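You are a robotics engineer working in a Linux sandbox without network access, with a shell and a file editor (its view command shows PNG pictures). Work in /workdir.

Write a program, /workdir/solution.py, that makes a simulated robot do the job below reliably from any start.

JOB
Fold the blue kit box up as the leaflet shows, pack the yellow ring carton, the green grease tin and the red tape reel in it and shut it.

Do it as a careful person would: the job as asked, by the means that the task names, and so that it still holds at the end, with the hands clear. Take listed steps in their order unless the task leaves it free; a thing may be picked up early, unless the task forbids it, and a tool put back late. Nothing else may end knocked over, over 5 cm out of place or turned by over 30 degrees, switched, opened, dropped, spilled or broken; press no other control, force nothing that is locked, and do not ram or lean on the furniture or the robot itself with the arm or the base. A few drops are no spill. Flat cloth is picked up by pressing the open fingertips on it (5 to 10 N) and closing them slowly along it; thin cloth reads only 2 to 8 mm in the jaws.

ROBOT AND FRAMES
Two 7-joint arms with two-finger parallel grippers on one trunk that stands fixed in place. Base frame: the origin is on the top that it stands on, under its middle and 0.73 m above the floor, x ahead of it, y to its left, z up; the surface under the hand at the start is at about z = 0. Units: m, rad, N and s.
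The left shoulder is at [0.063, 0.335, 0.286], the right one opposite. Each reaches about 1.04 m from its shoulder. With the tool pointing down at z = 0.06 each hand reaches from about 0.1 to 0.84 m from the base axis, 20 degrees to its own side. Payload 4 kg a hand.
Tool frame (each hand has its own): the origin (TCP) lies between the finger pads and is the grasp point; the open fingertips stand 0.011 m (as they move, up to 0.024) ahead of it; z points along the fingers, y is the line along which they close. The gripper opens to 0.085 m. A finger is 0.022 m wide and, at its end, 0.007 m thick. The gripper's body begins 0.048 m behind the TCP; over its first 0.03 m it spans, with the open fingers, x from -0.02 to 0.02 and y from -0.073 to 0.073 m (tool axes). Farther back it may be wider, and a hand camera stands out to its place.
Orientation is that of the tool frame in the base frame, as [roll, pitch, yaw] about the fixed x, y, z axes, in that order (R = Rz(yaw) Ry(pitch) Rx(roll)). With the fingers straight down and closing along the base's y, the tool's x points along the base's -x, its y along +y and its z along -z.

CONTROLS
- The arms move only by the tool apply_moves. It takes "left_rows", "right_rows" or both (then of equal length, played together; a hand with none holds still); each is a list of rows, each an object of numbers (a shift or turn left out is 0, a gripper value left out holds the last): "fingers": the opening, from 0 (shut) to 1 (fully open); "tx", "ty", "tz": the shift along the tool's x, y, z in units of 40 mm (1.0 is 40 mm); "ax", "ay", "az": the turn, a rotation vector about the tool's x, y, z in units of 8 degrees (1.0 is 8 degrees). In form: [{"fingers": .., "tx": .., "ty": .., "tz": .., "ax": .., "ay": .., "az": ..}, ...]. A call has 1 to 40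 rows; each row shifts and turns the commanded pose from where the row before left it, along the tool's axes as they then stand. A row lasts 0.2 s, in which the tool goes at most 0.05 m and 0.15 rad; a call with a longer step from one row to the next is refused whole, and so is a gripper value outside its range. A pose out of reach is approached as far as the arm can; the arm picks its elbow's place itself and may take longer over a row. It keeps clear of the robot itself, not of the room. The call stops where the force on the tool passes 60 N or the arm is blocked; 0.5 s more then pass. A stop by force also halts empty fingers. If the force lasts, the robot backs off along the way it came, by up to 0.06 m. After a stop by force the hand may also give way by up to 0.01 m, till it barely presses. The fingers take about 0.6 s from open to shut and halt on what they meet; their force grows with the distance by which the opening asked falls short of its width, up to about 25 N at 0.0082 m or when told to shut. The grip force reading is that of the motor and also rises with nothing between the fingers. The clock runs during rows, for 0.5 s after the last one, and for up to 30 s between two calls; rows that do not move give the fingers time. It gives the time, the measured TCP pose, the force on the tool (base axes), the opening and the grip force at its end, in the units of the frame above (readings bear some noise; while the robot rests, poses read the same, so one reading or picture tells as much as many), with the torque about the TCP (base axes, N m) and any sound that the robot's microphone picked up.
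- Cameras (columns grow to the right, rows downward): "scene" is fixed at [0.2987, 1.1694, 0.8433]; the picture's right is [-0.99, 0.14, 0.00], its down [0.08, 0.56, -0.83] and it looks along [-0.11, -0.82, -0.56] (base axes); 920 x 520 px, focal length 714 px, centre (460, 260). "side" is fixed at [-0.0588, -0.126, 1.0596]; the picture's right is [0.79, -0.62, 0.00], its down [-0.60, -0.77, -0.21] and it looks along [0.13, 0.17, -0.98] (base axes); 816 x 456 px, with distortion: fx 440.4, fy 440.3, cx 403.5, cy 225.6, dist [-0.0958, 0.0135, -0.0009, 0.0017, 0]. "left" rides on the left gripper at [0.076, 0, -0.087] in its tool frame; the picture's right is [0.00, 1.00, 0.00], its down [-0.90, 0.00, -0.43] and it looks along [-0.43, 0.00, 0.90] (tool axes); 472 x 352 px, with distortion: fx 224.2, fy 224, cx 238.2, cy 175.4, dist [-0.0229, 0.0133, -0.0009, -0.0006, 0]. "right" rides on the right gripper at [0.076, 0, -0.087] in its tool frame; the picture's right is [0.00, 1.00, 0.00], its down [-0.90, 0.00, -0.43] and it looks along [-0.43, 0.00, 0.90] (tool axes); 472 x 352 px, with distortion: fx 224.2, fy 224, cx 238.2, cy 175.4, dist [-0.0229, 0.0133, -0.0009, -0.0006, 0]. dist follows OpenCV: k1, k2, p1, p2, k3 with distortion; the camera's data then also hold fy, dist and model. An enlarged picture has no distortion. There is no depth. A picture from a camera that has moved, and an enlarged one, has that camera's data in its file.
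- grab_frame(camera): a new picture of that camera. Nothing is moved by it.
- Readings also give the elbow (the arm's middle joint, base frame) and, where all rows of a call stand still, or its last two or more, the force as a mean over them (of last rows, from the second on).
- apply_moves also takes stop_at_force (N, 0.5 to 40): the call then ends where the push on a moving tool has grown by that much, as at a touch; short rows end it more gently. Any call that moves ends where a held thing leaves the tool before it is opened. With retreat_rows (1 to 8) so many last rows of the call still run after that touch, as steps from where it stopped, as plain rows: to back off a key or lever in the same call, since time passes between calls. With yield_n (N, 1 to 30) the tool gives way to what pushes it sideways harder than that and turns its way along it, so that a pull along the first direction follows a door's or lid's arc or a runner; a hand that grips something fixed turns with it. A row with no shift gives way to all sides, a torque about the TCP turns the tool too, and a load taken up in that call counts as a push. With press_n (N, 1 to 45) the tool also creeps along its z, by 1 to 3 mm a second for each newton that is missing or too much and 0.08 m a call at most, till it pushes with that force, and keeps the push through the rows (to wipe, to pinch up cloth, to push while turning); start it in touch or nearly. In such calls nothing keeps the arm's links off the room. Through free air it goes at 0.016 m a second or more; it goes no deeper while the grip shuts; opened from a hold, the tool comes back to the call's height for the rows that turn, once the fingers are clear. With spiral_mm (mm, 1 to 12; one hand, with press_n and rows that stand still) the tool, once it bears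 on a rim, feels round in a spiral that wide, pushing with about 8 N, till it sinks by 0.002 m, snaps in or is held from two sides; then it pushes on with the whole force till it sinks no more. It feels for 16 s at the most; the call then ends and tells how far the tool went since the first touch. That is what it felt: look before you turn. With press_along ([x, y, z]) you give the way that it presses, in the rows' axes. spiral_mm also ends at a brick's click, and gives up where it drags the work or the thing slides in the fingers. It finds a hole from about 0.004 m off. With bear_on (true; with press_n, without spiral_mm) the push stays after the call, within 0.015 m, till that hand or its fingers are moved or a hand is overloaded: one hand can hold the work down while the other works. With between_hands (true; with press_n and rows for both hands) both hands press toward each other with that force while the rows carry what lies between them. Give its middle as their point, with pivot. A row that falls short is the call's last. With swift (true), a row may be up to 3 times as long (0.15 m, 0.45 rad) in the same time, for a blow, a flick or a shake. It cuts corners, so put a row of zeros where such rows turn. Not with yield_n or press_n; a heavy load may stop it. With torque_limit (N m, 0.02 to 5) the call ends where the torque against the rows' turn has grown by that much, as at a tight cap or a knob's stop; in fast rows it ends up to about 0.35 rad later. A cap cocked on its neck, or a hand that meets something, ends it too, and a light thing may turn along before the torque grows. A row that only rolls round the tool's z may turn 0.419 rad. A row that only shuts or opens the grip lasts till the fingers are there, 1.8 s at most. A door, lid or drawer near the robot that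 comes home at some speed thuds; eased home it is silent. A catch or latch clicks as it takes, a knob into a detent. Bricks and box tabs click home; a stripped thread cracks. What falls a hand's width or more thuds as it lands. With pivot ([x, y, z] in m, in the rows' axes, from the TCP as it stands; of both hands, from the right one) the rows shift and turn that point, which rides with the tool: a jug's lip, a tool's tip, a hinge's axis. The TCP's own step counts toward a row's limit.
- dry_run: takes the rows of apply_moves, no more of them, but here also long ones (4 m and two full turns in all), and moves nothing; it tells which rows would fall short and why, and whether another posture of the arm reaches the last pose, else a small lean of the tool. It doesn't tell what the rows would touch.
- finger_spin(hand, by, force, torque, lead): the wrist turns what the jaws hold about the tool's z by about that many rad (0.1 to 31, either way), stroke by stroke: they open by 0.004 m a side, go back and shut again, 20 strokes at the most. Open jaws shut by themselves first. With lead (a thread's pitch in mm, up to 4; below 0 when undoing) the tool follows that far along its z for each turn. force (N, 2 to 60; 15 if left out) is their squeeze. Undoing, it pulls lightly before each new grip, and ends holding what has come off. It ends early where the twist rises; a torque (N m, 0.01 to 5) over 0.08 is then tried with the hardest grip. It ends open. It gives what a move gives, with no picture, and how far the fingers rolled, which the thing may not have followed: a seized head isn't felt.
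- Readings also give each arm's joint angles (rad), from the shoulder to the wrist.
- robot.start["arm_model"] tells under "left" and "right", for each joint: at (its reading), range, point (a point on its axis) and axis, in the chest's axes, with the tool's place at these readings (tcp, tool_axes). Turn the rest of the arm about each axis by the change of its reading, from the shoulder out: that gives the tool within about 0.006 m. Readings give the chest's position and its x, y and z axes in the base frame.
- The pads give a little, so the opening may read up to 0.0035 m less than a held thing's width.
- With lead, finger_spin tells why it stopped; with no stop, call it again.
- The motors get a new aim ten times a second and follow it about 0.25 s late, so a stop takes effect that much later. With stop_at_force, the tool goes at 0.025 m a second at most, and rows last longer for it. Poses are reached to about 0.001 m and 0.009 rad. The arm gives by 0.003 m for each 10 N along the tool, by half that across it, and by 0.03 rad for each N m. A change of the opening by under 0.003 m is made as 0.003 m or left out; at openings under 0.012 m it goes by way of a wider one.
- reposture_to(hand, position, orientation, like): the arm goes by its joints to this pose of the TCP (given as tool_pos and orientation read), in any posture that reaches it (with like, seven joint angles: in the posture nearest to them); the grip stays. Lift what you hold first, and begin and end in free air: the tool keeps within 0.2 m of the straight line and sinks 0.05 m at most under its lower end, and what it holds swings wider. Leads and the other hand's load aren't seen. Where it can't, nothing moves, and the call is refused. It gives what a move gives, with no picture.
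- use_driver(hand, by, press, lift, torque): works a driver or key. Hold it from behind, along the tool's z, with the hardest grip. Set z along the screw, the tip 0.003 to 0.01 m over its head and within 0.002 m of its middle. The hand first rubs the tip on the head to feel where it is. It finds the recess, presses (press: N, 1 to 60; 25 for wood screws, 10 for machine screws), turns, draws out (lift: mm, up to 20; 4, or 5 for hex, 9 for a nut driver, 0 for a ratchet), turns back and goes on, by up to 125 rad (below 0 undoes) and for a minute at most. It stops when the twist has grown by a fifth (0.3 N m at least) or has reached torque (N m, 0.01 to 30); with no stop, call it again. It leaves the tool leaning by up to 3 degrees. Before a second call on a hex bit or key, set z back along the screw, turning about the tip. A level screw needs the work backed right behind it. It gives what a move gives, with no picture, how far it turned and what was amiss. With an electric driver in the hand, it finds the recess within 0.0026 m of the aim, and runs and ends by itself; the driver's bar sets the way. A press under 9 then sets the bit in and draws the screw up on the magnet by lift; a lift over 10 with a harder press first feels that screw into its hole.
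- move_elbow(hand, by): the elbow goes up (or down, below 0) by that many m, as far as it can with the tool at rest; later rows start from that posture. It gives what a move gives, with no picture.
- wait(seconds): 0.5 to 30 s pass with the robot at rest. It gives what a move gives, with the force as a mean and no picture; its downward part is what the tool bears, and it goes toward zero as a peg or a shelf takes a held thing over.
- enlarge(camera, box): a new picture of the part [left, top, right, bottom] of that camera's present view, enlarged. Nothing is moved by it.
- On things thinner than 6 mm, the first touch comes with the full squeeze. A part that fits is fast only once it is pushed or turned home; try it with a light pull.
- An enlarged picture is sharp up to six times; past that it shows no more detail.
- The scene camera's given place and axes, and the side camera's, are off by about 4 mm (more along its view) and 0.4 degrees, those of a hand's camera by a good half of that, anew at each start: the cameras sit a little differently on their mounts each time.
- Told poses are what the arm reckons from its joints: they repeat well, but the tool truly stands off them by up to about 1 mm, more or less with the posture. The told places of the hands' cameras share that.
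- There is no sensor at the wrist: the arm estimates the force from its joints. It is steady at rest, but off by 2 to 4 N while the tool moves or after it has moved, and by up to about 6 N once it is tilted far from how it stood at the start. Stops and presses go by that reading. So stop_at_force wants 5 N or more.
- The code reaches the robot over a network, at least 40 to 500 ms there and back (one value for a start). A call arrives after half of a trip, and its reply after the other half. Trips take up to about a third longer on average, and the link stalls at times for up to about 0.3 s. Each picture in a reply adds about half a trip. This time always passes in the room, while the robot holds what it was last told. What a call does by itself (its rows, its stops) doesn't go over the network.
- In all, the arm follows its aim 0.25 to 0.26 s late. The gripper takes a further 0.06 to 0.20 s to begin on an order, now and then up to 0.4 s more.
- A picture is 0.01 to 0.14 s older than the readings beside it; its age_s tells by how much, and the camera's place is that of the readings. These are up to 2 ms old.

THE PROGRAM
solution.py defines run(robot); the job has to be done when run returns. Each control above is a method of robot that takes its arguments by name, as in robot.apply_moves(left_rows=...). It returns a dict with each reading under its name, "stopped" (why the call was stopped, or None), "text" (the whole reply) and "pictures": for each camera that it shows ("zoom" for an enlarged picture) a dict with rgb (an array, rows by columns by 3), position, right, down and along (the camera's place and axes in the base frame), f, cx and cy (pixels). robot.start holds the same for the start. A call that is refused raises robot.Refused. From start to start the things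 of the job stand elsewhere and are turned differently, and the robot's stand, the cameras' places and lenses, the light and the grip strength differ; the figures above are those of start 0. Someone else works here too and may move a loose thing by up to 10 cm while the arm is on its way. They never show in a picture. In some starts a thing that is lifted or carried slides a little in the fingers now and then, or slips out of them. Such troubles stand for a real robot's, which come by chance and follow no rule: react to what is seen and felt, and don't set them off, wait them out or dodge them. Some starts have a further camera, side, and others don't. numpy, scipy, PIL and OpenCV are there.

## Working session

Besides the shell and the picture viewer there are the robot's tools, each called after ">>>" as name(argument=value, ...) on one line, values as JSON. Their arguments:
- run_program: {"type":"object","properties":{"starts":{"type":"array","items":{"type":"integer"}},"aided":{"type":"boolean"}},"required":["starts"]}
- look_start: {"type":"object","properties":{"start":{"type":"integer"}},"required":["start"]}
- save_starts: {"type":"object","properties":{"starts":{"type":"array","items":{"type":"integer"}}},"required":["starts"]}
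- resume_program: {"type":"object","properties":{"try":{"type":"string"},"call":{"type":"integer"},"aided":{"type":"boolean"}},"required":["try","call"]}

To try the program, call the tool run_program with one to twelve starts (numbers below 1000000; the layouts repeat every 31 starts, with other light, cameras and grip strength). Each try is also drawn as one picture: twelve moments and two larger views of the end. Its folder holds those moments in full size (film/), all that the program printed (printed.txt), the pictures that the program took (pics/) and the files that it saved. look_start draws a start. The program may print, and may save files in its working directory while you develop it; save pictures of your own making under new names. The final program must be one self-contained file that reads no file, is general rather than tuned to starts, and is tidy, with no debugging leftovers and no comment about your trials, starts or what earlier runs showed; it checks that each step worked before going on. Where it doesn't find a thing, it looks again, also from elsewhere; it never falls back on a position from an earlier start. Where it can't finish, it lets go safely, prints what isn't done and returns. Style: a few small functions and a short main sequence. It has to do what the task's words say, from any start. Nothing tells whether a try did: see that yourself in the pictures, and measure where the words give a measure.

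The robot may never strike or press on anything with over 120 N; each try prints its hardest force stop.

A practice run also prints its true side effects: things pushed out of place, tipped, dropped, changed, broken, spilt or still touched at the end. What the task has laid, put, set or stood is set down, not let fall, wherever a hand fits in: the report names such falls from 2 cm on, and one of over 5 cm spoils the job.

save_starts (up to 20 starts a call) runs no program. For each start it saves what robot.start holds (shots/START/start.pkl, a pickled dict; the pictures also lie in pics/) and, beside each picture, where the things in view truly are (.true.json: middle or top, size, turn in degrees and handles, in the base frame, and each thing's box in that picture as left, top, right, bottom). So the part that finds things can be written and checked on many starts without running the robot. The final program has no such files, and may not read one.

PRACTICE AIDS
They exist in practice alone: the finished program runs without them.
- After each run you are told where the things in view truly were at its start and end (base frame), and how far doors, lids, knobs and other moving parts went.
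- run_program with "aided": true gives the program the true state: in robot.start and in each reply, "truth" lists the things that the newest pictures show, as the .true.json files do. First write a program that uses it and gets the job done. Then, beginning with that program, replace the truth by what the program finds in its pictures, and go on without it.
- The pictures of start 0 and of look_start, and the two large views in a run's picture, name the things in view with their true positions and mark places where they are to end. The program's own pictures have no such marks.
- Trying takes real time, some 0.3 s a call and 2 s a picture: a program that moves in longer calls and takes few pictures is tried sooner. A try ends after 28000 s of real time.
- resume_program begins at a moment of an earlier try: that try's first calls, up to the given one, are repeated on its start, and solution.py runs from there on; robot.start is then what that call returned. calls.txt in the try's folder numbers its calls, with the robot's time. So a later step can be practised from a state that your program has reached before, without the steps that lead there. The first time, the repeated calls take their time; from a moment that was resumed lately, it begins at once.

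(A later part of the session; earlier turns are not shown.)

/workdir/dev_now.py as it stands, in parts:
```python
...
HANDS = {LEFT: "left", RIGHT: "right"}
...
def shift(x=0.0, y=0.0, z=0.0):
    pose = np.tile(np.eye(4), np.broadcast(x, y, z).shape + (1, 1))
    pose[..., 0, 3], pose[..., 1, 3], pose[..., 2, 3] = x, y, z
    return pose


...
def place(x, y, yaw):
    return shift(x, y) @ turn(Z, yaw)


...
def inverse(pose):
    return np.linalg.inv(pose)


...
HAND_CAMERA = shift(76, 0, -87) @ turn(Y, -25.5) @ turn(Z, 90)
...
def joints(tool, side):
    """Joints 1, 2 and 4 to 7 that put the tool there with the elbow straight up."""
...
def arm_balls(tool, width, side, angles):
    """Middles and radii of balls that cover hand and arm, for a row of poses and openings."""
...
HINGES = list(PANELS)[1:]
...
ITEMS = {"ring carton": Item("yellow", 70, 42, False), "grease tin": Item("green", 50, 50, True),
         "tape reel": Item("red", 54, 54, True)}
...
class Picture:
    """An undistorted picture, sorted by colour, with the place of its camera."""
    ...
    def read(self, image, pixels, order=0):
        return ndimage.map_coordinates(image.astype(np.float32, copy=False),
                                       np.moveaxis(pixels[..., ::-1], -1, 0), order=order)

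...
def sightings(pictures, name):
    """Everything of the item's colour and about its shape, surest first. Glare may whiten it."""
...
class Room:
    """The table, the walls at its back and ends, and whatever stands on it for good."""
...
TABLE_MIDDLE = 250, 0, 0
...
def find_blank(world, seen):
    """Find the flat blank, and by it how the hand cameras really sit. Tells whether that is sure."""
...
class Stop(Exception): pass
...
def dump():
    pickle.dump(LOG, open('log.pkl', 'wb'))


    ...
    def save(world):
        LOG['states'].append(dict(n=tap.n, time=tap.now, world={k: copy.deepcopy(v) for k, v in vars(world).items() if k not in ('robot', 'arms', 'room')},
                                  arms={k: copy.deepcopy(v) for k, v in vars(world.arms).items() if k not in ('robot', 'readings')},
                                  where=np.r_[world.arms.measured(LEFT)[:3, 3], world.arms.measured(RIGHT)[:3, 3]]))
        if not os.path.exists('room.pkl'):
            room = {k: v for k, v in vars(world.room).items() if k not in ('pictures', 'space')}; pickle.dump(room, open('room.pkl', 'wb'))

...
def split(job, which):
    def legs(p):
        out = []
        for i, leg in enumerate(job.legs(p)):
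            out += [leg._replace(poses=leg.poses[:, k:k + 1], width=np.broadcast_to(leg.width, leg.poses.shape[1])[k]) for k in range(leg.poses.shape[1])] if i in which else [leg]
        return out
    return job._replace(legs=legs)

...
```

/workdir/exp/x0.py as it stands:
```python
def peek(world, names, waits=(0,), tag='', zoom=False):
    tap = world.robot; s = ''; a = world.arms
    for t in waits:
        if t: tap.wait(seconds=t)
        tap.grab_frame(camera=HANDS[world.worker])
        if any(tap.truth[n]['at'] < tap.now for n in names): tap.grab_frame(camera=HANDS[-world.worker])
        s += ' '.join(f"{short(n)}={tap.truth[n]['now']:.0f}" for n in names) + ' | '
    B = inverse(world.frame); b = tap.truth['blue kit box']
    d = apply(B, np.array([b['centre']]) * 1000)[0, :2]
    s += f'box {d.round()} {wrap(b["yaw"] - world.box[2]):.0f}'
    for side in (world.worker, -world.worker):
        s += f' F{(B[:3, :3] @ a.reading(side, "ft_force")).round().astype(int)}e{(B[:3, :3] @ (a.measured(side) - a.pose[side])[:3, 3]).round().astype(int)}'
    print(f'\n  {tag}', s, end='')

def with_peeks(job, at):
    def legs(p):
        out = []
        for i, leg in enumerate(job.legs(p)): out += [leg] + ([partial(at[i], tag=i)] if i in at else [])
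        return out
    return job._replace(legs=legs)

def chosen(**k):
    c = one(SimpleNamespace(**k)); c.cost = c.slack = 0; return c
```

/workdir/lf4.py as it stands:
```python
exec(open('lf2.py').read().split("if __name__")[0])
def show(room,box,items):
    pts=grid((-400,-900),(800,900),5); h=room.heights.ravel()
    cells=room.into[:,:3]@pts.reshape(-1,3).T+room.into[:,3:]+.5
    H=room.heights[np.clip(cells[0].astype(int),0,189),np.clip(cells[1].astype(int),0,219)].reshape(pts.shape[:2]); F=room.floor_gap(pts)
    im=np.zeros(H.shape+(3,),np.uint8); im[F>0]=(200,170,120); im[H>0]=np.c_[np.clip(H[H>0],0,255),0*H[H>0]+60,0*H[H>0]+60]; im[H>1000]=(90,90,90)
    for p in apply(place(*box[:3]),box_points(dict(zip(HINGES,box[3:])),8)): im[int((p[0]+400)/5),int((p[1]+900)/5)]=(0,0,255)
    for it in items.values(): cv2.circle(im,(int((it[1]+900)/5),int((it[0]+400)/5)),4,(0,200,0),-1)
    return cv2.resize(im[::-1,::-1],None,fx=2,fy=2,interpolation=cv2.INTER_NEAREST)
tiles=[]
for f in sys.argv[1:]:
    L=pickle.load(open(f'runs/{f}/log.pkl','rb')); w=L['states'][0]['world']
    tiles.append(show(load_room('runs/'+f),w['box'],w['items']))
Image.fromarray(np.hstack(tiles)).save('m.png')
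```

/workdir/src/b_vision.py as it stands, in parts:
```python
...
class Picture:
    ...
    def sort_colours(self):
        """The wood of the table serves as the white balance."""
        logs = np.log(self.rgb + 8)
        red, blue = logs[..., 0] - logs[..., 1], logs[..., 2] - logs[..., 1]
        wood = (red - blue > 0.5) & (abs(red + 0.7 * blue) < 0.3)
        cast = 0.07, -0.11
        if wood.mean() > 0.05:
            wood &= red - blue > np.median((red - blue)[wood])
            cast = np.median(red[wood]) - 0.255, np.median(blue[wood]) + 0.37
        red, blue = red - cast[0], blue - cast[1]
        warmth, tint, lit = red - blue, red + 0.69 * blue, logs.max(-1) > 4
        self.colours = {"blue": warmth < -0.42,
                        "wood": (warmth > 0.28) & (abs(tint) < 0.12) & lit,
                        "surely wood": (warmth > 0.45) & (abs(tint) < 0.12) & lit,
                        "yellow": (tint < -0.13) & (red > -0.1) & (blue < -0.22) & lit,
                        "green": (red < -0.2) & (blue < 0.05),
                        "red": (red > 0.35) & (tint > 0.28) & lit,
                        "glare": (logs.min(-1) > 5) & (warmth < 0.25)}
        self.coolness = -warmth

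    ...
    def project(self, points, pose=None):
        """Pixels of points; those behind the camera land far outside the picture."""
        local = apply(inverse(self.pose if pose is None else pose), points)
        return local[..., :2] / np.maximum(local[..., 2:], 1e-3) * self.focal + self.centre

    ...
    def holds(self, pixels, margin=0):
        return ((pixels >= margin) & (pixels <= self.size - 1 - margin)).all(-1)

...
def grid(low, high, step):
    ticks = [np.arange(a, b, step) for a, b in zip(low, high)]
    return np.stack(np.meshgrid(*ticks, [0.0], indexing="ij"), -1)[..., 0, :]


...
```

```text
truly, at the start (base frame, m): blue kit box middle [0.297, -0.345, 0.002], turned -119.0 degrees; yellow ring carton middle [0.145, -0.091, 0.009], turned 44.0 degrees; blue kit box inside top [0.299, -0.345, 0.003], turned -119.0 degrees; green grease tin middle [0.583, -0.56, 0.009], turned -55.0 degrees; red tape reel middle [0.368, -0.583, 0.009], turned 169.0 degrees; leaflet middle [0.426, -0.052, 0.133], turned -55.0 degrees; blue kit box right lid wing middle [0.427, -0.523, 0.002], turned to 0.0 degrees (shut 90.0, open 0.0); blue kit box right back ear middle [0.335, -0.482, 0.002], turned to 0.0 degrees (shut 90.0, open 0.0); blue kit box lid middle [0.469, -0.441, 0.002], turned to 0.0 degrees (shut 90.0, open 0.0); blue kit box back wall middle [0.386, -0.394, 0.002], turned to -0.0 degrees (shut 90.0, open 0.0); blue kit box lid flap middle [0.549, -0.486, 0.002], turned to 0.0 degrees (shut 90.0, open 0.0); blue kit box right side middle [0.248, -0.433, 0.002], turned to 0.0 degrees (shut 90.0, open 0.0); blue kit box left lid wing middle [0.516, -0.363, 0.002], turned to 0.0 degrees (shut 90.0, open 0.0); blue kit box left side middle [0.347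, -0.256, 0.002], turned to 0.0 degrees (shut 90.0, open 0.0); blue kit box left back ear middle [0.434, -0.306, 0.002], turned to 0.0 degrees (shut 90.0, open 0.0); blue kit box left front ear middle [0.257, -0.206, 0.002], turned to 0.0 degrees (shut 90.0, open 0.0)
truly, at the end (base frame, m): blue kit box middle [0.315, -0.274, 0.002], turned -135.0 degrees; yellow ring carton middle [0.342, -0.302, 0.012], turned -135.0 degrees; blue kit box inside top [0.316, -0.275, 0.003], turned -135.0 degrees; green grease tin middle [0.318, -0.239, 0.012], turned -7.0 degrees; red tape reel middle [0.269, -0.28, 0.012], turned 159.0 degrees
truly, parts that move: blue kit box right lid wing turns from 90 (shut) to 0 (open) degrees: 0 at the start, 0 to 165.8 on the way, 96.7 at the end; blue kit box right back ear turns from 90 (shut) to 0 (open) degrees: 0 at the start, -42.1 to 95.4 on the way, 89.3 at the end; blue kit box lid turns from 90 (shut) to 0 (open) degrees: 0 at the start, -0.4 to 93.5 on the way, 93.5 at the end; blue kit box back wall turns from 90 (shut) to 0 (open) degrees: -0 at the start, -0.2 to 90.7 on the way, 86.8 at the end; blue kit box lid flap turns from 90 (shut) to 0 (open) degrees: 0 at the start, 0 to 103.6 on the way, 85.7 at the end; blue kit box right side turns from 90 (shut) to 0 (open) degrees: 0 at the start, 0 to 150.4 on the way, 90 at the end; blue kit box left lid wing turns from 90 (shut) to 0 (open) degrees: 0 at the start, 0 to 154 on the way, 94.2 at the end; blue kit box left side turns from 90 (shut) to 0 (open) degrees: 0 at the start, 0 to 145.8 on the way, 89.9 at the end
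The box is folded, packed and shut.

start 271: the program ran to its end; ended at 796 s after 375 calls; force stops 0; side effects: none; picture: runs/134_start271/film.png
truly, at the start (base frame, m): blue kit box middle [0.25, -0.25, 0.002], turned -121.0 degrees; yellow ring carton middle [0.099, -0.049, 0.009], turned 67.0 degrees; blue kit box inside top [0.251, -0.251, 0.003], turned -121.0 degrees; green grease tin middle [0.6, -0.377, 0.009], turned -82.0 degrees; red tape reel middle [0.325, -0.593, 0.009], turned 67.0 degrees; leaflet middle [0.448, -0.094, 0.133], turned -34.0 degrees; blue kit box left back ear middle [0.388, -0.217, 0.002], turned to 0.0 degrees (shut 90.0, open 0.0); blue kit box right lid wing middle [0.373, -0.433, 0.002], turned to 0.0 degrees (shut 90.0, open 0.0); blue kit box left side middle [0.303, -0.164, 0.002], turned to 0.0 degrees (shut 90.0, open 0.0); blue kit box right back ear middle [0.283, -0.389, 0.002], turned to 0.0 degrees (shut 90.0, open 0.0); blue kit box lid middle [0.418, -0.353, 0.002], turned to 0.0 degrees (shut 90.0, open 0.0); blue kit box left lid wing middle [0.468, -0.276, 0.002], turned to 0.0 degrees (shut 90.0, open 0.0); blue kit box lid flap middle [0.496, -0.401, 0.002], turned to 0.0 degrees (shut 90.0, open 0.0); blue kit box left front ear middle [0.215, -0.111, 0.002], turned to 0.0 degrees (shut 90.0, open 0.0); blue kit box back wall middle [0.336, -0.303, 0.002], turned to -0.0 degrees (shut 90.0, open 0.0); blue kit box right side middle [0.197, -0.337, 0.002], turned to 0.0 degrees (shut 90.0, open 0.0)
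truly, at the end (base frame, m): blue kit box middle [0.32, -0.308, 0.002], turned -145.0 degrees; yellow ring carton middle [0.338, -0.329, 0.012], turned -145.0 degrees; blue kit box inside top [0.321, -0.309, 0.003], turned -145.0 degrees; red tape reel middle [0.269, -0.309, 0.012], turned 73.0 degrees; blue kit box right back ear middle [0.317, -0.406, 0.021], turned to 89.3 degrees (shut 90.0, open 0.0)
truly, parts that move: blue kit box left back ear turns from 90 (shut) to 0 (open) degrees: 0 at the start, -41.5 to 94.4 on the way, 89.3 at the end; blue kit box right lid wing turns from 90 (shut) to 0 (open) degrees: 0 at the start, 0 to 164.1 on the way, 96.3 at the end; blue kit box left side turns from 90 (shut) to 0 (open) degrees: 0 at the start, 0 to 146.7 on the way, 89.8 at the end; blue kit box right back ear turns from 90 (shut) to 0 (open) degrees: 0 at the start, -42 to 95.4 on the way, 89.3 at the end; blue kit box lid turns from 90 (shut) to 0 (open) degrees: 0 at the start, -0.4 to 93.2 on the way, 93.2 at the end; blue kit box left lid wing turns from 90 (shut) to 0 (open) degrees: 0 at the start, 0 to 158.9 on the way, 91.4 at the end; blue kit box lid flap turns from 90 (shut) to 0 (open) degrees: 0 at the start, 0 to 106.7 on the way, 85.9 at the end; blue kit box left front ear turns from 90 (shut) to 0 (open) degrees: 0 at the start, -41.4 to 92.5 on the way, 89.5 at the end
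The box is folded, packed and shut.

start 272: the program ran to its end; ended at 1447 s after 512 calls; force stops 0; side effects: none; picture: runs/134_start272/film.png
truly, at the start (base frame, m): blue kit box middle [0.149, -0.158, 0.002], turned 164.0 degrees; yellow ring carton middle [-0.005, 0.222, 0.009], turned 54.0 degrees; blue kit box inside top [0.148, -0.16, 0.003], turned 164.0 degrees; green grease tin middle [0.132, -0.552, 0.009], turned -173.0 degrees; red tape reel middle [0.292, -0.361, 0.009], turned -136.0 degrees; leaflet middle [0.471, -0.248, 0.133], turned -91.0 degrees; blue kit box left front ear middle [0.273, -0.087, 0.002], turned to 0.0 degrees (shut 90.0, open 0.0); blue kit box left side middle [0.246, -0.185, 0.002], turned to 0.0 degrees (shut 90.0, open 0.0)
truly, at the end (base frame, m): blue kit box middle [0.345, 0.193, 0.002], turned 144.0 degrees; yellow ring carton middle [-0.005, 0.222, 0.009], turned 54.0 degrees; blue kit box inside top [0.344, 0.191, 0.003], turned 144.0 degrees; red tape reel middle [0.292, -0.361, 0.009], turned -136.0 degrees; blue kit box right lid wing middle [0.177, 0.093, 0.07], turned to 91.8 degrees (shut 90.0, open 0.0); blue kit box lid flap middle [0.196, -0.012, 0.107], turned to 55.2 degrees (shut 90.0, open 0.0); blue kit box lid middle [0.237, 0.044, 0.056], turned to 0.1 degrees (shut 90.0, open 0.0); blue kit box left lid wing middle [0.3, 0.004, 0.07], turned to 97.7 degrees (shut 90.0, open 0.0); blue kit box right back ear middle [0.251, 0.164, 0.021], turned to 90.0 degrees (shut 90.0, open 0.0); blue kit box back wall middle [0.287, 0.113, 0.011], turned to 27.9 degrees (shut 90.0, open 0.0); blue kit box left back ear middle [0.346, 0.095, 0.02], turned to 90.8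 degrees (shut 90.0, open 0.0); blue kit box right side middle [0.279, 0.241, 0.021], turned to 90.2 degrees (shut 90.0, open 0.0); blue kit box left side middle [0.41, 0.145, 0.021], turned to 91.4 degrees (shut 90.0, open 0.0); blue kit box wall top middle [0.391, 0.256, 0.04], turned to 94.6 degrees (shut 90.0, open 0.0); blue kit box inner wall middle [0.389, 0.253, 0.021], turned to 84.4 degrees (shut 90.0, open 0.0); blue kit box right front ear middle [0.345, 0.29, 0.021], turned to 89.5 degrees (shut 90.0, open 0.0)
truly, parts that move: blue kit box left front ear turns from 90 (shut) to 0 (open) degrees: 0 at the start, -38.1 to 90.3 on the way, 89.5 at the end; blue kit box left side turns from 90 (shut) to 0 (open) degrees: 0 at the start, 0 to 143.4 on the way, 91.4 at the end; blue kit box left lid wing turns from 90 (shut) to 0 (open) degrees: 0 at the start, 0 to 168.1 on the way, 97.7 at the end; blue kit box left back ear turns from 90 (shut) to 0 (open) degrees: 0 at the start, -38.1 to 94.6 on the way, 90.8 at the end; blue kit box front wall turns from 90 (shut) to 0 (open) degrees: -0 at the start, -0 to 90.7 on the way, 89.3 at the end; blue kit box lid turns from 90 (shut) to 0 (open) degrees: 0 at the start, -0.7 to 1.6 on the way, 0.1 at the end; blue kit box lid flap turns from 90 (shut) to 0 (open) degrees: 0 at the start, 0 to 98.6 on the way, 55.2 at the end; blue kit box wall top turns from 90 (shut) to 0 (open) degrees: 0 at the start, 0 to 94.8 on the way, 94.6 at the end
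Trouble: the edge has slipped off the pad
Trouble: no way was found to pack the ring carton
Trouble: no way was found to pack the ring carton
Trouble: no way was found to pack the ring carton
Trouble: no way was found to pack the ring carton
Trouble: no way was found to pack the ring carton
Trouble: no way was found to pack the ring carton
Trouble: no way was found to pack the ring carton
Trouble: no way was found to pack the ring carton
Trouble: no way was found to pack the ring carton
Trouble: no way was found to pack the ring carton
Trouble: no way was found to pack the ring carton
Trouble: no way was found to pack the ring carton
Trouble: no way was found to pack the ring carton
Trouble: no way was found to pack the ring carton
Trouble: no way was found to pack the ring carton
Trouble: no way was found to pack the ring carton
Trouble: no way was found to pack the ring carton
Trouble: no way was found to pack the ring carton
Trouble: no way was found to pack the ring carton
Gave up (could not pack the ring carton). Not done: packing the ring carton, packing the grease tin, packing the tape reel, shutting the lid.

start 273: the program ran to its end; ended at 806 s after 368 calls; force stops 0; side effects: none; picture: runs/134_start273/film.png
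truly, at the start (base frame, m): blue kit box middle [0.206, 0.097, 0.002], turned -176.0 degrees; yellow ring carton middle [0.313, 0.296, 0.009], turned 131.0 degrees; blue kit box inside top [0.206, 0.095, 0.003], turned -176.0 degrees; green grease tin middle [0.039, -0.106, 0.009], turned 51.0 degrees; red tape reel middle [0.37, -0.202, 0.009], turned -33.0 degrees; leaflet middle [0.528, 0.028, 0.133], turned -90.0 degrees; blue kit box left front ear middle [0.3, 0.205, 0.002], turned to 0.0 degrees (shut 90.0, open 0.0); blue kit box left lid wing middle [0.309, -0.097, 0.002], turned to 0.0 degrees (shut 90.0, open 0.0); blue kit box left back ear middle [0.312, 0.003, 0.002], turned to 0.0 degrees (shut 90.0, open 0.0); blue kit box left side middle [0.307, 0.103, 0.002], turned to 0.0 degrees (shut 90.0, open 0.0); blue kit box inner wall middle [0.197, 0.243, 0.002], turned to 0.0 degrees (shut 90.0, open 0.0); blue kit box wall top middle [0.198, 0.221, 0.002], turned to 0.0 degrees (shut 90.0, open 0.0); blue kit box front wall middle [0.199, 0.198, 0.002], turned to -0.0 degrees (shut 90.0, open 0.0); blue kit box lid middle [0.218, -0.1, 0.002], turned to 0.0 degrees (shut 90.0, open 0.0); blue kit box lid flap middle [0.223, -0.191, 0.002], turned to 0.0 degrees (shut 90.0, open 0.0); blue kit box back wall middle [0.212, -0.004, 0.002], turned to -0.0 degrees (shut 90.0, open 0.0)
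truly, at the end (base frame, m): blue kit box middle [0.29, 0.204, 0.002], turned 165.0 degrees; yellow ring carton middle [0.278, 0.166, 0.012], turned 166.0 degrees; blue kit box inside top [0.289, 0.202, 0.003], turned 165.0 degrees; green grease tin middle [0.318, 0.233, 0.012], turned 30.0 degrees; red tape reel middle [0.258, 0.233, 0.012], turned -34.0 degrees; blue kit box wall top middle [0.31, 0.28, 0.04], turned to 93.6 degrees (shut 90.0, open 0.0); blue kit box lid flap middle [0.307, 0.272, 0.026], turned to 86.1 degrees (shut 90.0, open 0.0); blue kit box front wall middle [0.31, 0.283, 0.021], turned to 89.2 degrees (shut 90.0, open 0.0); blue kit box left front ear middle [0.365, 0.265, 0.021], turned to 89.5 degrees (shut 90.0, open 0.0); blue kit box inner wall middle [0.309, 0.276, 0.021], turned to 85.3 degrees (shut 90.0, open 0.0); blue kit box right front ear middle [0.254, 0.294, 0.021], turned to 89.5 degrees (shut 90.0, open 0.0); blue kit box lid middle [0.288, 0.197, 0.041], turned to 93.0 degrees (shut 90.0, open 0.0); blue kit box left lid wing middle [0.361, 0.181, 0.026], turned to 97.0 degrees (shut 90.0, open 0.0); blue kit box left side middle [0.368, 0.183, 0.021], turned to 90.9 degrees (shut 90.0, open 0.0); blue kit box right lid wing middle [0.215, 0.219, 0.026], turned to 93.2 degrees (shut 90.0, open 0.0); blue kit box right side middle [0.211, 0.225, 0.021], turned to 89.8 degrees (shut 90.0, open 0.0)
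truly, parts that move: blue kit box left front ear turns from 90 (shut) to 0 (open) degrees: 0 at the start, -41 to 94.7 on the way, 89.5 at the end; blue kit box left lid wing turns from 90 (shut) to 0 (open) degrees: 0 at the start, -0.1 to 168 on the way, 97 at the end; blue kit box left back ear turns from 90 (shut) to 0 (open) degrees: 0 at the start, -41 to 90.1 on the way, 89.3 at the end; blue kit box left side turns from 90 (shut) to 0 (open) degrees: 0 at the start, 0 to 149.1 on the way, 90.9 at the end; blue kit box inner wall turns from 90 (shut) to 0 (open) degrees: 0 at the start, 0 to 108.5 on the way, 85.3 at the end; blue kit box wall top turns from 90 (shut) to 0 (open) degrees: 0 at the start, 0 to 93.8 on the way, 93.6 at the end; blue kit box front wall turns from 90 (shut) to 0 (open) degrees: -0 at the start, -0 to 90.8 on the way, 89.2 at the end; blue kit box lid turns from 90 (shut) to 0 (open) degrees: 0 at the start, -0.4 to 93 on the way, 93 at the end
The box is folded, packed and shut.

start 274: the program ran to its end; ended at 1256 s after 580 calls; force stops 0; side effects: none; picture: runs/134_start274/film.png
truly, at the start (base frame, m): blue kit box middle [0.05, -0.165, 0.002], turned 5.0 degrees; yellow ring carton middle [0.173, -0.435, 0.009], turned 96.0 degrees; blue kit box inside top [0.05, -0.164, 0.003], turned 5.0 degrees; green grease tin middle [0.072, 0.201, 0.009], turned 55.0 degrees; red tape reel middle [0.229, 0.181, 0.009], turned 151.0 degrees
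truly, at the end (base frame, m): blue kit box middle [0.228, -0.46, 0.002], turned 4.0 degrees; yellow ring carton middle [0.223, -0.419, 0.012], turned -177.0 degrees; blue kit box inside top [0.228, -0.458, 0.003], turned 4.0 degrees; green grease tin middle [0.206, -0.474, 0.012], turned 30.0 degrees; red tape reel middle [0.264, -0.478, 0.012], turned -39.0 degrees; blue kit box wall top middle [0.233, -0.538, 0.04], turned to 94.8 degrees (shut 90.0, open 0.0); blue kit box left front ear middle [0.176, -0.542, 0.021], turned to 89.5 degrees (shut 90.0, open 0.0); blue kit box lid flap middle [0.232, -0.53, 0.026], turned to 86.0 degrees (shut 90.0, open 0.0); blue kit box front wall middle [0.233, -0.542, 0.021], turned to 89.3 degrees (shut 90.0, open 0.0); blue kit box inner wall middle [0.233, -0.534, 0.021], turned to 84.2 degrees (shut 90.0, open 0.0); blue kit box lid middle [0.228, -0.453, 0.041], turned to 93.1 degrees (shut 90.0, open 0.0); blue kit box right front ear middle [0.29, -0.535, 0.021], turned to 89.5 degrees (shut 90.0, open 0.0); blue kit box left lid wing middle [0.153, -0.46, 0.026], turned to 96.8 degrees (shut 90.0, open 0.0); blue kit box left side middle [0.147, -0.465, 0.021], turned to 89.7 degrees (shut 90.0, open 0.0); blue kit box right lid wing middle [0.303, -0.451, 0.026], turned to 95.9 degrees (shut 90.0, open 0.0); blue kit box right side middle [0.309, -0.455, 0.021], turned to 89.7 degrees (shut 90.0, open 0.0)
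truly, parts that move: blue kit box right front ear turns from 90 (shut) to 0 (open) degrees: 0 at the start, -41.5 to 90.5 on the way, 89.5 at the end; blue kit box right side turns from 90 (shut) to 0 (open) degrees: 0 at the start, 0 to 147.1 on the way, 89.7 at the end; blue kit box right back ear turns from 90 (shut) to 0 (open) degrees: 0 at the start, -41.5 to 90.1 on the way, 89.2 at the end; blue kit box right lid wing turns from 90 (shut) to 0 (open) degrees: 0 at the start, 0 to 161.4 on the way, 95.9 at the end; blue kit box inner wall turns from 90 (shut) to 0 (open) degrees: 0 at the start, 0 to 100.3 on the way, 84.2 at the end; blue kit box wall top turns from 90 (shut) to 0 (open) degrees: 0 at the start, 0 to 94.9 on the way, 94.8 at the end; blue kit box front wall turns from 90 (shut) to 0 (open) degrees: -0 at the start, -0 to 90.7 on the way, 89.3 at the end; blue kit box lid turns from 90 (shut) to 0 (open) degrees: 0 at the start, -0.7 to 93.1 on the way, 93.1 at the end
Trouble: the box is not as it was
Trouble: no way was found to fold the left side
Trouble: no way was found to fold the left side
Trouble: the box is not as it was
The box is folded, packed and shut.

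start 275: the program ran to its end; ended at 761 s after 386 calls; force stops 0; side effects: none; picture: runs/134_start275/film.png
truly, at the start (base frame, m): blue kit box middle [0.237, 0.023, 0.002], turned -167.0 degrees; yellow ring carton middle [0.102, 0.21, 0.009], turned 123.0 degrees; blue kit box inside top [0.238, 0.021, 0.003], turned -167.0 degrees; green grease tin middle [0.216, -0.367, 0.009], turned -156.0 degrees; red tape reel middle [0.073, -0.136, 0.009], turned -157.0 degrees; leaflet middle [0.489, -0.011, 0.133], turned -86.0 degrees; blue kit box lid flap middle [0.304, -0.258, 0.002], turned to 0.0 degrees (shut 90.0, open 0.0); blue kit box left side middle [0.336, 0.046, 0.002], turned to 0.0 degrees (shut 90.0, open 0.0); blue kit box left lid wing middle [0.372, -0.15, 0.002], turned to 0.0 degrees (shut 90.0, open 0.0); blue kit box left front ear middle [0.312, 0.146, 0.002], turned to 0.0 degrees (shut 90.0, open 0.0); blue kit box left back ear middle [0.358, -0.052, 0.002], turned to 0.0 degrees (shut 90.0, open 0.0); blue kit box lid middle [0.283, -0.169, 0.002], turned to 0.0 degrees (shut 90.0, open 0.0); blue kit box front wall middle [0.214, 0.122, 0.002], turned to -0.0 degrees (shut 90.0, open 0.0); blue kit box wall top middle [0.209, 0.144, 0.002], turned to 0.0 degrees (shut 90.0, open 0.0); blue kit box inner wall middle [0.203, 0.166, 0.002], turned to 0.0 degrees (shut 90.0, open 0.0); blue kit box back wall middle [0.261, -0.076, 0.002], turned to -0.0 degrees (shut 90.0, open 0.0)
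truly, at the end (base frame, m): blue kit box middle [0.251, 0.146, 0.002], turned -176.0 degrees; yellow ring carton middle [0.252, 0.107, 0.012], turned -176.0 degrees; blue kit box inside top [0.251, 0.144, 0.003], turned -176.0 degrees; red tape reel middle [0.211, 0.166, 0.012], turned 175.0 degrees; white wheel adapter middle [0.295, 0.6, 0.03], turned -20.0 degrees
truly, parts that move: blue kit box lid flap turns from 90 (shut) to 0 (open) degrees: 0 at the start, 0 to 104.4 on the way, 85.7 at the end; blue kit box left side turns from 90 (shut) to 0 (open) degrees: 0 at the start, 0 to 143 on the way, 89.7 at the end; blue kit box left lid wing turns from 90 (shut) to 0 (open) degrees: 0 at the start, 0 to 164.9 on the way, 94.9 at the end; blue kit box left front ear turns from 90 (shut) to 0 (open) degrees: 0 at the start, -37.2 to 90.4 on the way, 89.5 at the end; blue kit box left back ear turns from 90 (shut) to 0 (open) degrees: 0 at the start, -37.2 to 90 on the way, 89.2 at the end; blue kit box lid turns from 90 (shut) to 0 (open) degrees: 0 at the start, -0.8 to 93.4 on the way, 93.4 at the end; blue kit box front wall turns from 90 (shut) to 0 (open) degrees: -0 at the start, -0 to 90.8 on the way, 89.3 at the end; blue kit box wall top turns from 90 (shut) to 0 (open) degrees: 0 at the start, 0 to 94.9 on the way, 94.9 at the end
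The box is folded, packed and shut.

start 276: the program ran to its end; ended at 839 s after 412 calls; force stops 1, the hardest at 60 N; side effects: none; picture: runs/134_start276/film.png
truly, at the start (base frame, m): blue kit box middle [0.227, 0.173, 0.002], turned 142.0 degrees; yellow ring carton middle [0.248, 0.41, 0.009], turned 31.0 degrees; blue kit box inside top [0.226, 0.172, 0.003], turned 142.0 degrees; green grease tin middle [0.206, -0.302, 0.009], turned -118.0 degrees; red tape reel middle [0.075, -0.23, 0.009], turned -105.0 degrees; leaflet middle [0.492, 0.118, 0.133], turned -86.0 degrees; blue kit box left side middle [0.307, 0.111, 0.002], turned to -0.0 degrees (shut 90.0, open 0.0); blue kit box left back ear middle [0.244, 0.032, 0.002], turned to 0.0 degrees (shut 90.0, open 0.0); blue kit box left front ear middle [0.37, 0.192, 0.002], turned to 0.0 degrees (shut 90.0, open 0.0); blue kit box left lid wing middle [0.176, -0.04, 0.002], turned to 0.0 degrees (shut 90.0, open 0.0); blue kit box back wall middle [0.165, 0.094, 0.002], turned to -0.0 degrees (shut 90.0, open 0.0); blue kit box lid middle [0.105, 0.018, 0.002], turned to 0.0 degrees (shut 90.0, open 0.0); blue kit box front wall middle [0.29, 0.253, 0.002], turned to 0.0 degrees (shut 90.0, open 0.0); blue kit box inner wall middle [0.318, 0.289, 0.002], turned to 0.0 degrees (shut 90.0, open 0.0); blue kit box wall top middle [0.304, 0.271, 0.002], turned to 0.0 degrees (shut 90.0, open 0.0); blue kit box lid flap middle [0.049, -0.053, 0.002], turned to 0.0 degrees (shut 90.0, open 0.0)
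truly, at the end (base frame, m): blue kit box middle [0.273, 0.12, 0.002], turned -171.0 degrees; yellow ring carton middle [0.277, 0.08, 0.012], turned 8.0 degrees; blue kit box inside top [0.273, 0.118, 0.003], turned -171.0 degrees; green grease tin middle [0.3, 0.148, 0.012], turned 115.0 degrees; red tape reel middle [0.227, 0.145, 0.012], turned 147.0 degrees; white wheel adapter middle [0.295, 0.7, 0.03], turned -20.0 degrees
truly, parts that move: blue kit box left side turns from 90 (shut) to 0 (open) degrees: -0 at the start, -0 to 143.1 on the way, 91.4 at the end; blue kit box left back ear turns from 90 (shut) to 0 (open) degrees: 0 at the start, -33.4 to 90.3 on the way, 89.3 at the end; blue kit box left front ear turns from 90 (shut) to 0 (open) degrees: 0 at the start, -33.4 to 91.2 on the way, 89.5 at the end; blue kit box left lid wing turns from 90 (shut) to 0 (open) degrees: 0 at the start, 0 to 162 on the way, 95.5 at the end; blue kit box back wall turns from 90 (shut) to 0 (open) degrees: -0 at the start, -0.4 to 90.7 on the way, 86.7 at the end; blue kit box lid turns from 90 (shut) to 0 (open) degrees: 0 at the start, -0.4 to 92.4 on the way, 92.4 at the end; blue kit box front wall turns from 90 (shut) to 0 (open) degrees: 0 at the start, 0 to 90.9 on the way, 89.2 at the end; blue kit box inner wall turns from 90 (shut) to 0 (open) degrees: 0 at the start, 0 to 100.9 on the way, 85.4 at the end
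Trouble: stopped in row 4 (right hand): the force on the tool passed its limit at 60 N (the readings are from after the
Trouble: the edge has slipped off the pad
The box is folded, packed and shut.

start 277: the program ran to its end; ended at 817 s after 388 calls; force stops 0; side effects: none; picture: runs/134_start277/film.png
truly, at the start (base frame, m): blue kit box middle [0.18, 0.131, 0.002], turned 144.0 degrees; yellow ring carton middle [0.146, 0.542, 0.009], turned -122.0 degrees; blue kit box inside top [0.179, 0.13, 0.003], turned 144.0 degrees; green grease tin middle [0.087, -0.238, 0.009], turned -158.0 degrees; red tape reel middle [0.26, -0.116, 0.009], turned 80.0 degrees; blue kit box left side middle [0.262, 0.072, 0.002], turned to 0.0 degrees (shut 90.0, open 0.0); blue kit box left front ear middle [0.322, 0.155, 0.002], turned to 0.0 degrees (shut 90.0, open 0.0); leaflet middle [0.515, 0.262, 0.133], turned -87.0 degrees; blue kit box left back ear middle [0.202, -0.009, 0.002], turned to 0.0 degrees (shut 90.0, open 0.0); blue kit box front wall middle [0.239, 0.213, 0.002], turned to -0.0 degrees (shut 90.0, open 0.0); blue kit box wall top middle [0.253, 0.232, 0.002], turned to 0.0 degrees (shut 90.0, open 0.0); blue kit box back wall middle [0.12, 0.049, 0.002], turned to -0.0 degrees (shut 90.0, open 0.0); blue kit box left lid wing middle [0.136, -0.084, 0.002], turned to 0.0 degrees (shut 90.0, open 0.0); blue kit box inner wall middle [0.266, 0.25, 0.002], turned to 0.0 degrees (shut 90.0, open 0.0); blue kit box lid middle [0.064, -0.028, 0.002], turned to 0.0 degrees (shut 90.0, open 0.0); blue kit box right side middle [0.098, 0.191, 0.002], turned to 0.0 degrees (shut 90.0, open 0.0)
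truly, at the end (base frame, m): blue kit box middle [0.296, 0.106, 0.002], turned -171.0 degrees; blue kit box inside top [0.297, 0.104, 0.003], turned -171.0 degrees; green grease tin middle [0.316, 0.125, 0.012], turned -136.0 degrees; white wheel adapter middle [0.295, 0.8, 0.03], turned -20.0 degrees; leaflet middle [0.515, 0.262, 0.133], turned -87.0 degrees
truly, parts that move: blue kit box left side turns from 90 (shut) to 0 (open) degrees: 0 at the start, 0 to 143.2 on the way, 89.1 at the end; blue kit box left front ear turns from 90 (shut) to 0 (open) degrees: 0 at the start, -31.2 to 97.2 on the way, 89.5 at the end; blue kit box left back ear turns from 90 (shut) to 0 (open) degrees: 0 at the start, -31.2 to 90.5 on the way, 89.2 at the end; blue kit box front wall turns from 90 (shut) to 0 (open) degrees: -0 at the start, -0 to 90.7 on the way, 89.2 at the end; blue kit box wall top turns from 90 (shut) to 0 (open) degrees: 0 at the start, 0 to 91.5 on the way, 91.4 at the end; blue kit box back wall turns from 90 (shut) to 0 (open) degrees: -0 at the start, -0.2 to 90.7 on the way, 86.7 at the end; blue kit box left lid wing turns from 90 (shut) to 0 (open) degrees: 0 at the start, 0 to 166 on the way, 95.6 at the end; blue kit box inner wall turns from 90 (shut) to 0 (open) degrees: 0 at the start, 0 to 100.2 on the way, 87.6 at the end
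Trouble: stopped in row 8 (right hand): the held thing left the tool; the commanded pose is now the measured one
The box is folded, packed and shut.

start 278: the program ran to its end; ended at 1388 s after 772 calls; force stops 2, the hardest at 73 N; side effects: none; picture: runs/134_start278/film.png
truly, at the start (base frame, m): blue kit box middle [0.243, 0.266, 0.002], turned 152.0 degrees; yellow ring carton middle [0.208, 0.552, 0.009], turned -59.0 degrees; blue kit box inside top [0.242, 0.264, 0.003], turned 152.0 degrees; green grease tin middle [0.208, -0.167, 0.009], turned -93.0 degrees; red tape reel middle [0.127, -0.168, 0.009], turned -44.0 degrees; leaflet middle [0.49, 0.121, 0.133], turned -91.0 degrees; blue kit box inner wall middle [0.311, 0.396, 0.002], turned to 0.0 degrees (shut 90.0, open 0.0); blue kit box left back ear middle [0.286, 0.13, 0.002], turned to 0.0 degrees (shut 90.0, open 0.0); blue kit box wall top middle [0.3, 0.376, 0.002], turned to 0.0 degrees (shut 90.0, open 0.0); blue kit box left lid wing middle [0.231, 0.046, 0.002], turned to 0.0 degrees (shut 90.0, open 0.0); blue kit box left front ear middle [0.38, 0.31, 0.002], turned to 0.0 degrees (shut 90.0, open 0.0); blue kit box front wall middle [0.29, 0.355, 0.002], turned to -0.0 degrees (shut 90.0, open 0.0); blue kit box left side middle [0.332, 0.219, 0.002], turned to 0.0 degrees (shut 90.0, open 0.0); blue kit box right front ear middle [0.201, 0.403, 0.002], turned to 0.0 degrees (shut 90.0, open 0.0); blue kit box back wall middle [0.196, 0.176, 0.002], turned to -0.0 degrees (shut 90.0, open 0.0); blue kit box lid middle [0.151, 0.091, 0.002], turned to 0.0 degrees (shut 90.0, open 0.0)
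truly, at the end (base frame, m): blue kit box middle [0.275, 0.433, 0.002], turned 175.0 degrees; blue kit box inside top [0.275, 0.431, 0.003], turned 175.0 degrees; red tape reel middle [0.256, 0.464, 0.029], turned 27.0 degrees; blue kit box lid middle [0.274, 0.424, 0.053], turned to 85.0 degrees (shut 90.0, open 0.0); blue kit box left lid wing middle [0.349, 0.422, 0.039], turned to 96.9 degrees (shut 90.0, open 0.0); blue kit box lid flap middle [0.281, 0.502, 0.05], turned to 88.6 degrees (shut 90.0, open 0.0); blue kit box wall top middle [0.282, 0.511, 0.04], turned to 94.0 degrees (shut 90.0, open 0.0); blue kit box left side middle [0.355, 0.426, 0.021], turned to 91.9 degrees (shut 90.0, open 0.0); blue kit box back wall middle [0.268, 0.35, 0.021], turned to 85.8 degrees (shut 90.0, open 0.0); blue kit box inner wall middle [0.281, 0.507, 0.021], turned to 85.0 degrees (shut 90.0, open 0.0); blue kit box front wall middle [0.282, 0.514, 0.021], turned to 89.2 degrees (shut 90.0, open 0.0); blue kit box right lid wing middle [0.199, 0.436, 0.039], turned to 93.2 degrees (shut 90.0, open 0.0); blue kit box right side middle [0.193, 0.44, 0.021], turned to 89.7 degrees (shut 90.0, open 0.0); leaflet middle [0.49, 0.121, 0.133], turned -91.0 degrees; white wheel adapter middle [0.295, 0.8, 0.03], turned -20.0 degrees
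truly, parts that move: blue kit box inner wall turns from 90 (shut) to 0 (open) degrees: 0 at the start, 0 to 98.9 on the way, 85 at the end; blue kit box left back ear turns from 90 (shut) to 0 (open) degrees: 0 at the start, -36.2 to 90.7 on the way, 89.3 at the end; blue kit box wall top turns from 90 (shut) to 0 (open) degrees: 0 at the start, 0 to 94.3 on the way, 94 at the end; blue kit box left lid wing turns from 90 (shut) to 0 (open) degrees: 0 at the start, 0 to 170.6 on the way, 96.9 at the end; blue kit box left front ear turns from 90 (shut) to 0 (open) degrees: 0 at the start, -36.2 to 93 on the way, 89.5 at the end; blue kit box front wall turns from 90 (shut) to 0 (open) degrees: -0 at the start, -0 to 90.8 on the way, 89.2 at the end; blue kit box left side turns from 90 (shut) to 0 (open) degrees: 0 at the start, 0 to 143.4 on the way, 91.9 at the end; blue kit box right front ear turns from 90 (shut) to 0 (open) degrees: 0 at the start, -41.1 to 93.2 on the way, 89.5 at the end
Trouble: stopped in row 4 (left hand): the held thing left the tool; the commanded pose is now the measured one
Trouble: stopped in row 9 (left hand): the held thing left the tool; the commanded pose is now the measured one
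Trouble: the tape reel is not where it was
Trouble: the tape reel is not where it was
Trouble: the lid does not go down
Trouble: the lid does not go down
Trouble: the lid does not go down
Trouble: the lid does not go down
Trouble: the lid does not go down
Trouble: the lid does not go down
Trouble: the lid does not go down
Trouble: stopped in row 4 (left hand): the force on the tool passed its limit at 71 N (the readings are from after the 
Trouble: stopped in row 4 (left hand): the force on the tool passed its limit at 73 N (the readings are from after the 
Trouble: the box is not as it was
Trouble: the lid does not go down
Gave up (could not shut the lid). Not done: shutting the lid.
```

View /workdir/runs/134_start267/film.png

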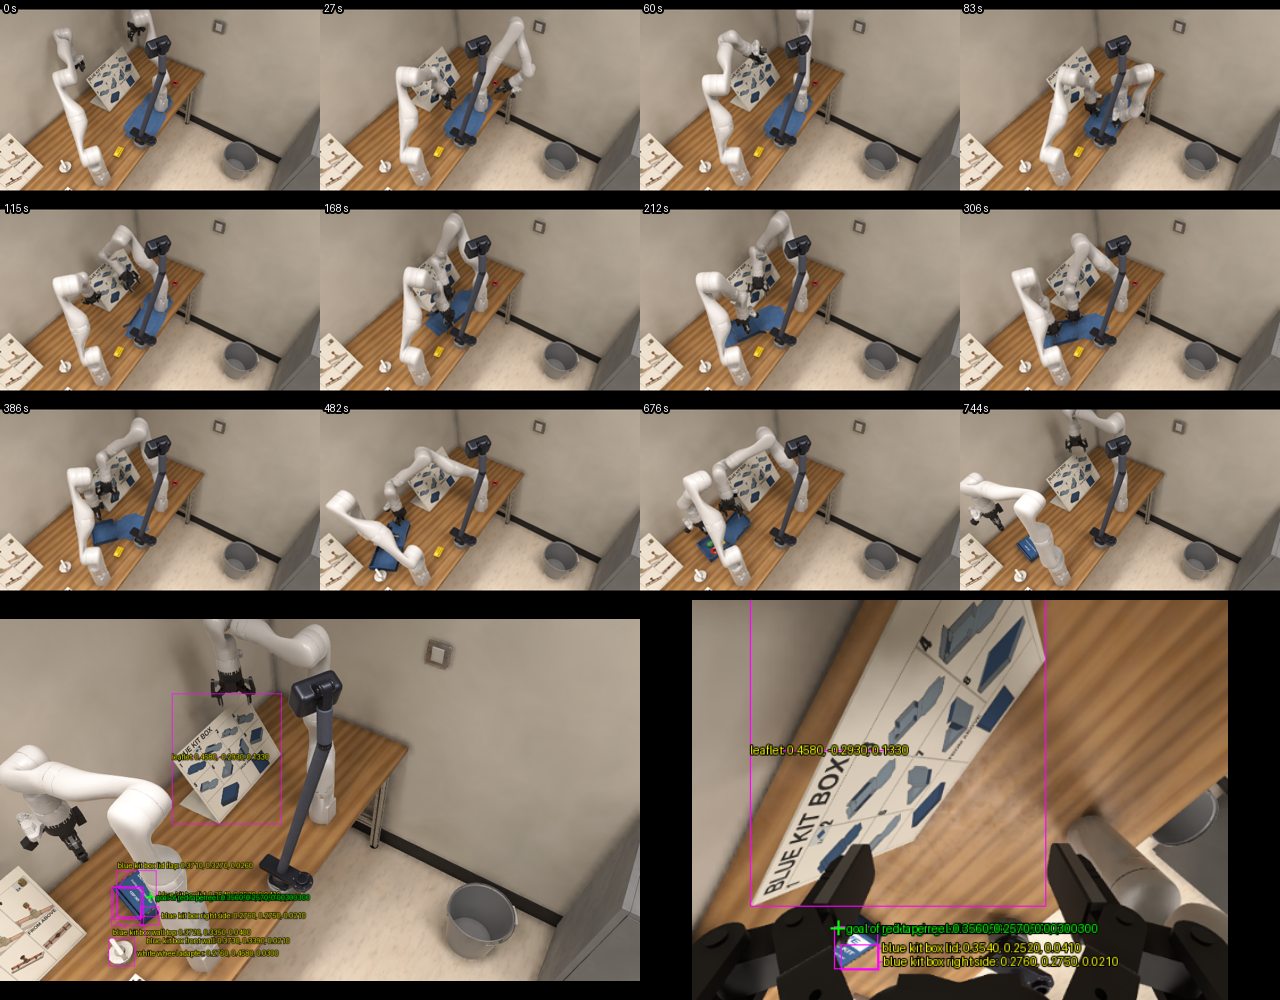

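```bash
cd /workdir && ls runs/134_start267 runs/134_start267/film; ls runs/134_start267/pics | grep png | head -30 | tr '\n' ' '; head -5 runs/134_start267/calls.txt; cat runs/134_start267/pics/008_left.json
```

```text
runs/134_start267:
calls.txt
film
film.png
pics
printed.txt
solution.py

runs/134_start267/film:
00_0s.png
01_27s.png
02_60s.png
03_83s.png
04_115s.png
05_168s.png
06_212s.png
07_306s.png
08_386s.png
09_482s.png
10_676s.png
11_744s.png
000_left.png 000_right.png 000_scene.png 000_side.png 007_left.png 008_right.png 009_scene.png 010_side.png 018_left.png 019_right.png 020_scene.png 021_side.png 032_left.png 033_right.png 034_scene.png 035_side.png 046_left.png 047_right.png 064_left.png 065_right.png 077_left.png 078_right.png 081_left.png 082_right.png 085_left.png 086_right.png 099_left.png 100_right.png 105_left.png 106_right.png 1 0.9 s apply_moves
2 2.3 s reposture_to
3 4.4 s reposture_to
4 9.9 s apply_moves
5 12.2 s apply_movescat: runs/134_start267/pics/008_left.json: No such file or directory
```

```bash
cd /workdir && cat runs/134_start267/pics/007_left.json; echo; cat runs/134_start267/pics/009_scene.json; echo; cat > of.py <<'E'
# rebuild the survey of an unaided try from its pictures
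exec(open('dev_now.py').read())
import sys, json
from PIL import Image
exec('def show'+open('lf4.py').read().split('def show')[1].split("tiles=[]")[0])
def files(f): return sorted(glob.glob(f'runs/{f}/pics/*.png'),key=lambda s:int(s.split('/')[-1].split('_')[0]))
def data(p):
    d=json.load(open(p[:-4]+'.json')); d=d.get('camera',d) if isinstance(d.get('camera'),dict) else d
    return dict(d,rgb=np.array(Image.open(p).convert('RGB')))
def cam(p): return p.split('_')[-1][:-4]
def tool_of(d):
    told=shift(*np.multiply(d['position'],1000)); told[:3,:3]=np.transpose([d['right'],d['down'],d['along']]); return told@inverse(HAND_CAMERA)
def group(ps,mounts,fixed,width=85):
    D={cam(p):data(p) if os.path.exists(p[:-4]+'.json') else dict(fixed[cam(p)],rgb=np.array(Image.open(p).convert('RGB'))) for p in ps}; balls=[]
    for s,n in HANDS.items():
        t=tool_of(D[n])[None]; m,r=arm_balls(t,width,s,joints(t,s)); balls.append((m[0],r))
    balls=tuple(map(np.concatenate,zip(*balls)))
    return [Picture(c,d,mounts[c],balls) for c,d in D.items()]
def resurvey(f):
    F=files(f); w=SimpleNamespace(box=np.r_[TABLE_MIDDLE,np.zeros(len(HINGES))],items={},mounts={c:shift() for c in ('left','right','scene','side')})
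    fixed={cam(p):data(p) for p in F[:4]}; seen=[]; doubts=dict.fromkeys(ITEMS,np.inf); sure=False
    while {cam(p) for p in F[:4]}=={'left','right','scene','side'}:
        fresh=group(F[:4],w.mounts,fixed); F=F[4:]; seen+=fresh
        for name in ITEMS:
            for s in sightings(fresh,name)[:1]:
                if s.doubt<doubts[name]: w.items[name],doubts[name]=s[:3],s.doubt
        sure=sure or find_blank(w,seen[-16:])
    w.room=Room(seen,place(*w.box[:3]),w.items.values()); w.seen=seen; w.fixed=fixed; w.doubts=doubts
    return w
if __name__=='__main__':
    T=[]
    for f in sys.argv[1:]:
        w=resurvey(f); print(f,len(w.seen),w.box[:3],{k:np.round(v) for k,v in w.items.items()},w.doubts); T.append(show(w.room,w.box,w.items)); pickle.dump(w,open(f'/tmp/{f}.pkl','wb'))
    Image.fromarray(np.hstack(T)).save('m.png')
E
./mk2 exp/r1.py exp/x0.py exp/x6.py && cp solution.py dev_now.py; cp final_v2.py solution.py; python of.py 134_start267 134_start272
```

```text
{"position": [0.1645, -0.1611, 0.3226], "right": [-0.2726, 0.9587, -0.0809], "down": [0.9618, 0.2738, 0.0044], "along": [0.0264, -0.0766, -0.9967], "f": 224.2, "cx": 238.2, "cy": 175.4, "fy": 224.0, "dist": [-0.0229, 0.0133, -0.0009, -0.0006, 0], "model": "radial", "age_s": 0.019}
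{"position": [-0.5682, 0.6553, 1.4494], "right": [-0.8399, -0.5428, 0.0], "down": [-0.4094, 0.6335, -0.6565], "along": [0.3563, -0.5514, -0.7543], "f": 714.3, "cx": 460.0, "cy": 260.0, "age_s": 0.08}
134_start267 16 [  80.7 -160.2 -173.1] {'ring carton': array([ 84., 137., 101.]), 'grease tin': array([ 239., -562.,    7.]), 'tape reel': array([  95., -599.,   -0.])} {'ring carton': np.float64(3.222502454553072), 'grease tin': np.float64(2.1828412910058663), 'tape reel': np.float64(3.664779078518106)}
134_start272 16 [ 149.6 -158.5 -195.7] {'ring carton': array([  2., 218.,  55.]), 'grease tin': array([ 141., -557.,    5.]), 'tape reel': array([ 292., -360.,   -6.])} {'ring carton': np.float64(3.3923732313165154), 'grease tin': np.float64(2.881314814703715), 'tape reel': np.float64(3.000487741834376)}
```

View /workdir/m.png

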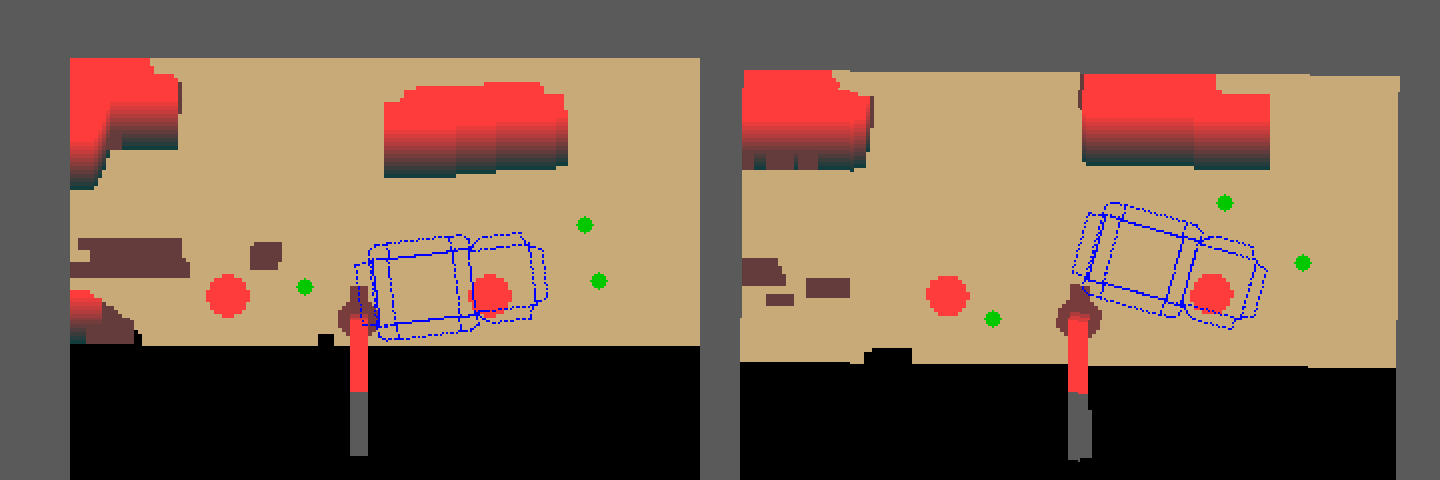

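```bash
cd /workdir && cat > of2.py <<'E'
exec(open('of.py').read().split("if __name__")[0])
f=sys.argv[1]; w=pickle.load(open(f'/tmp/{f}.pkl','rb')); c=np.array([float(sys.argv[2]),float(sys.argv[3])])
P=grid(c-150,c+150,2); T=[]
for p in w.seen:
    px=p.project(P)
    if p.holds(px).mean()<0.2: continue
    rgb=np.stack([p.read(p.rgb[...,i],px,1) for i in range(3)],-1); wood=p.read(p.colours['wood'],px)>0; sure=p.read(p.colours['surely wood'],px)>0
    m=rgb.copy(); m[wood]=(0,160,0); m[sure]=(0,255,0)
    t=np.vstack([rgb[::-1,::-1],m[::-1,::-1]]).astype(np.uint8).copy(); cv2.putText(t,p.camera,(2,12),0,.4,(255,255,0)); T.append(t)
Image.fromarray(np.hstack(T)).save('m.png')
E
python of2.py 134_start267 295 400
```

```text
(no output)
```

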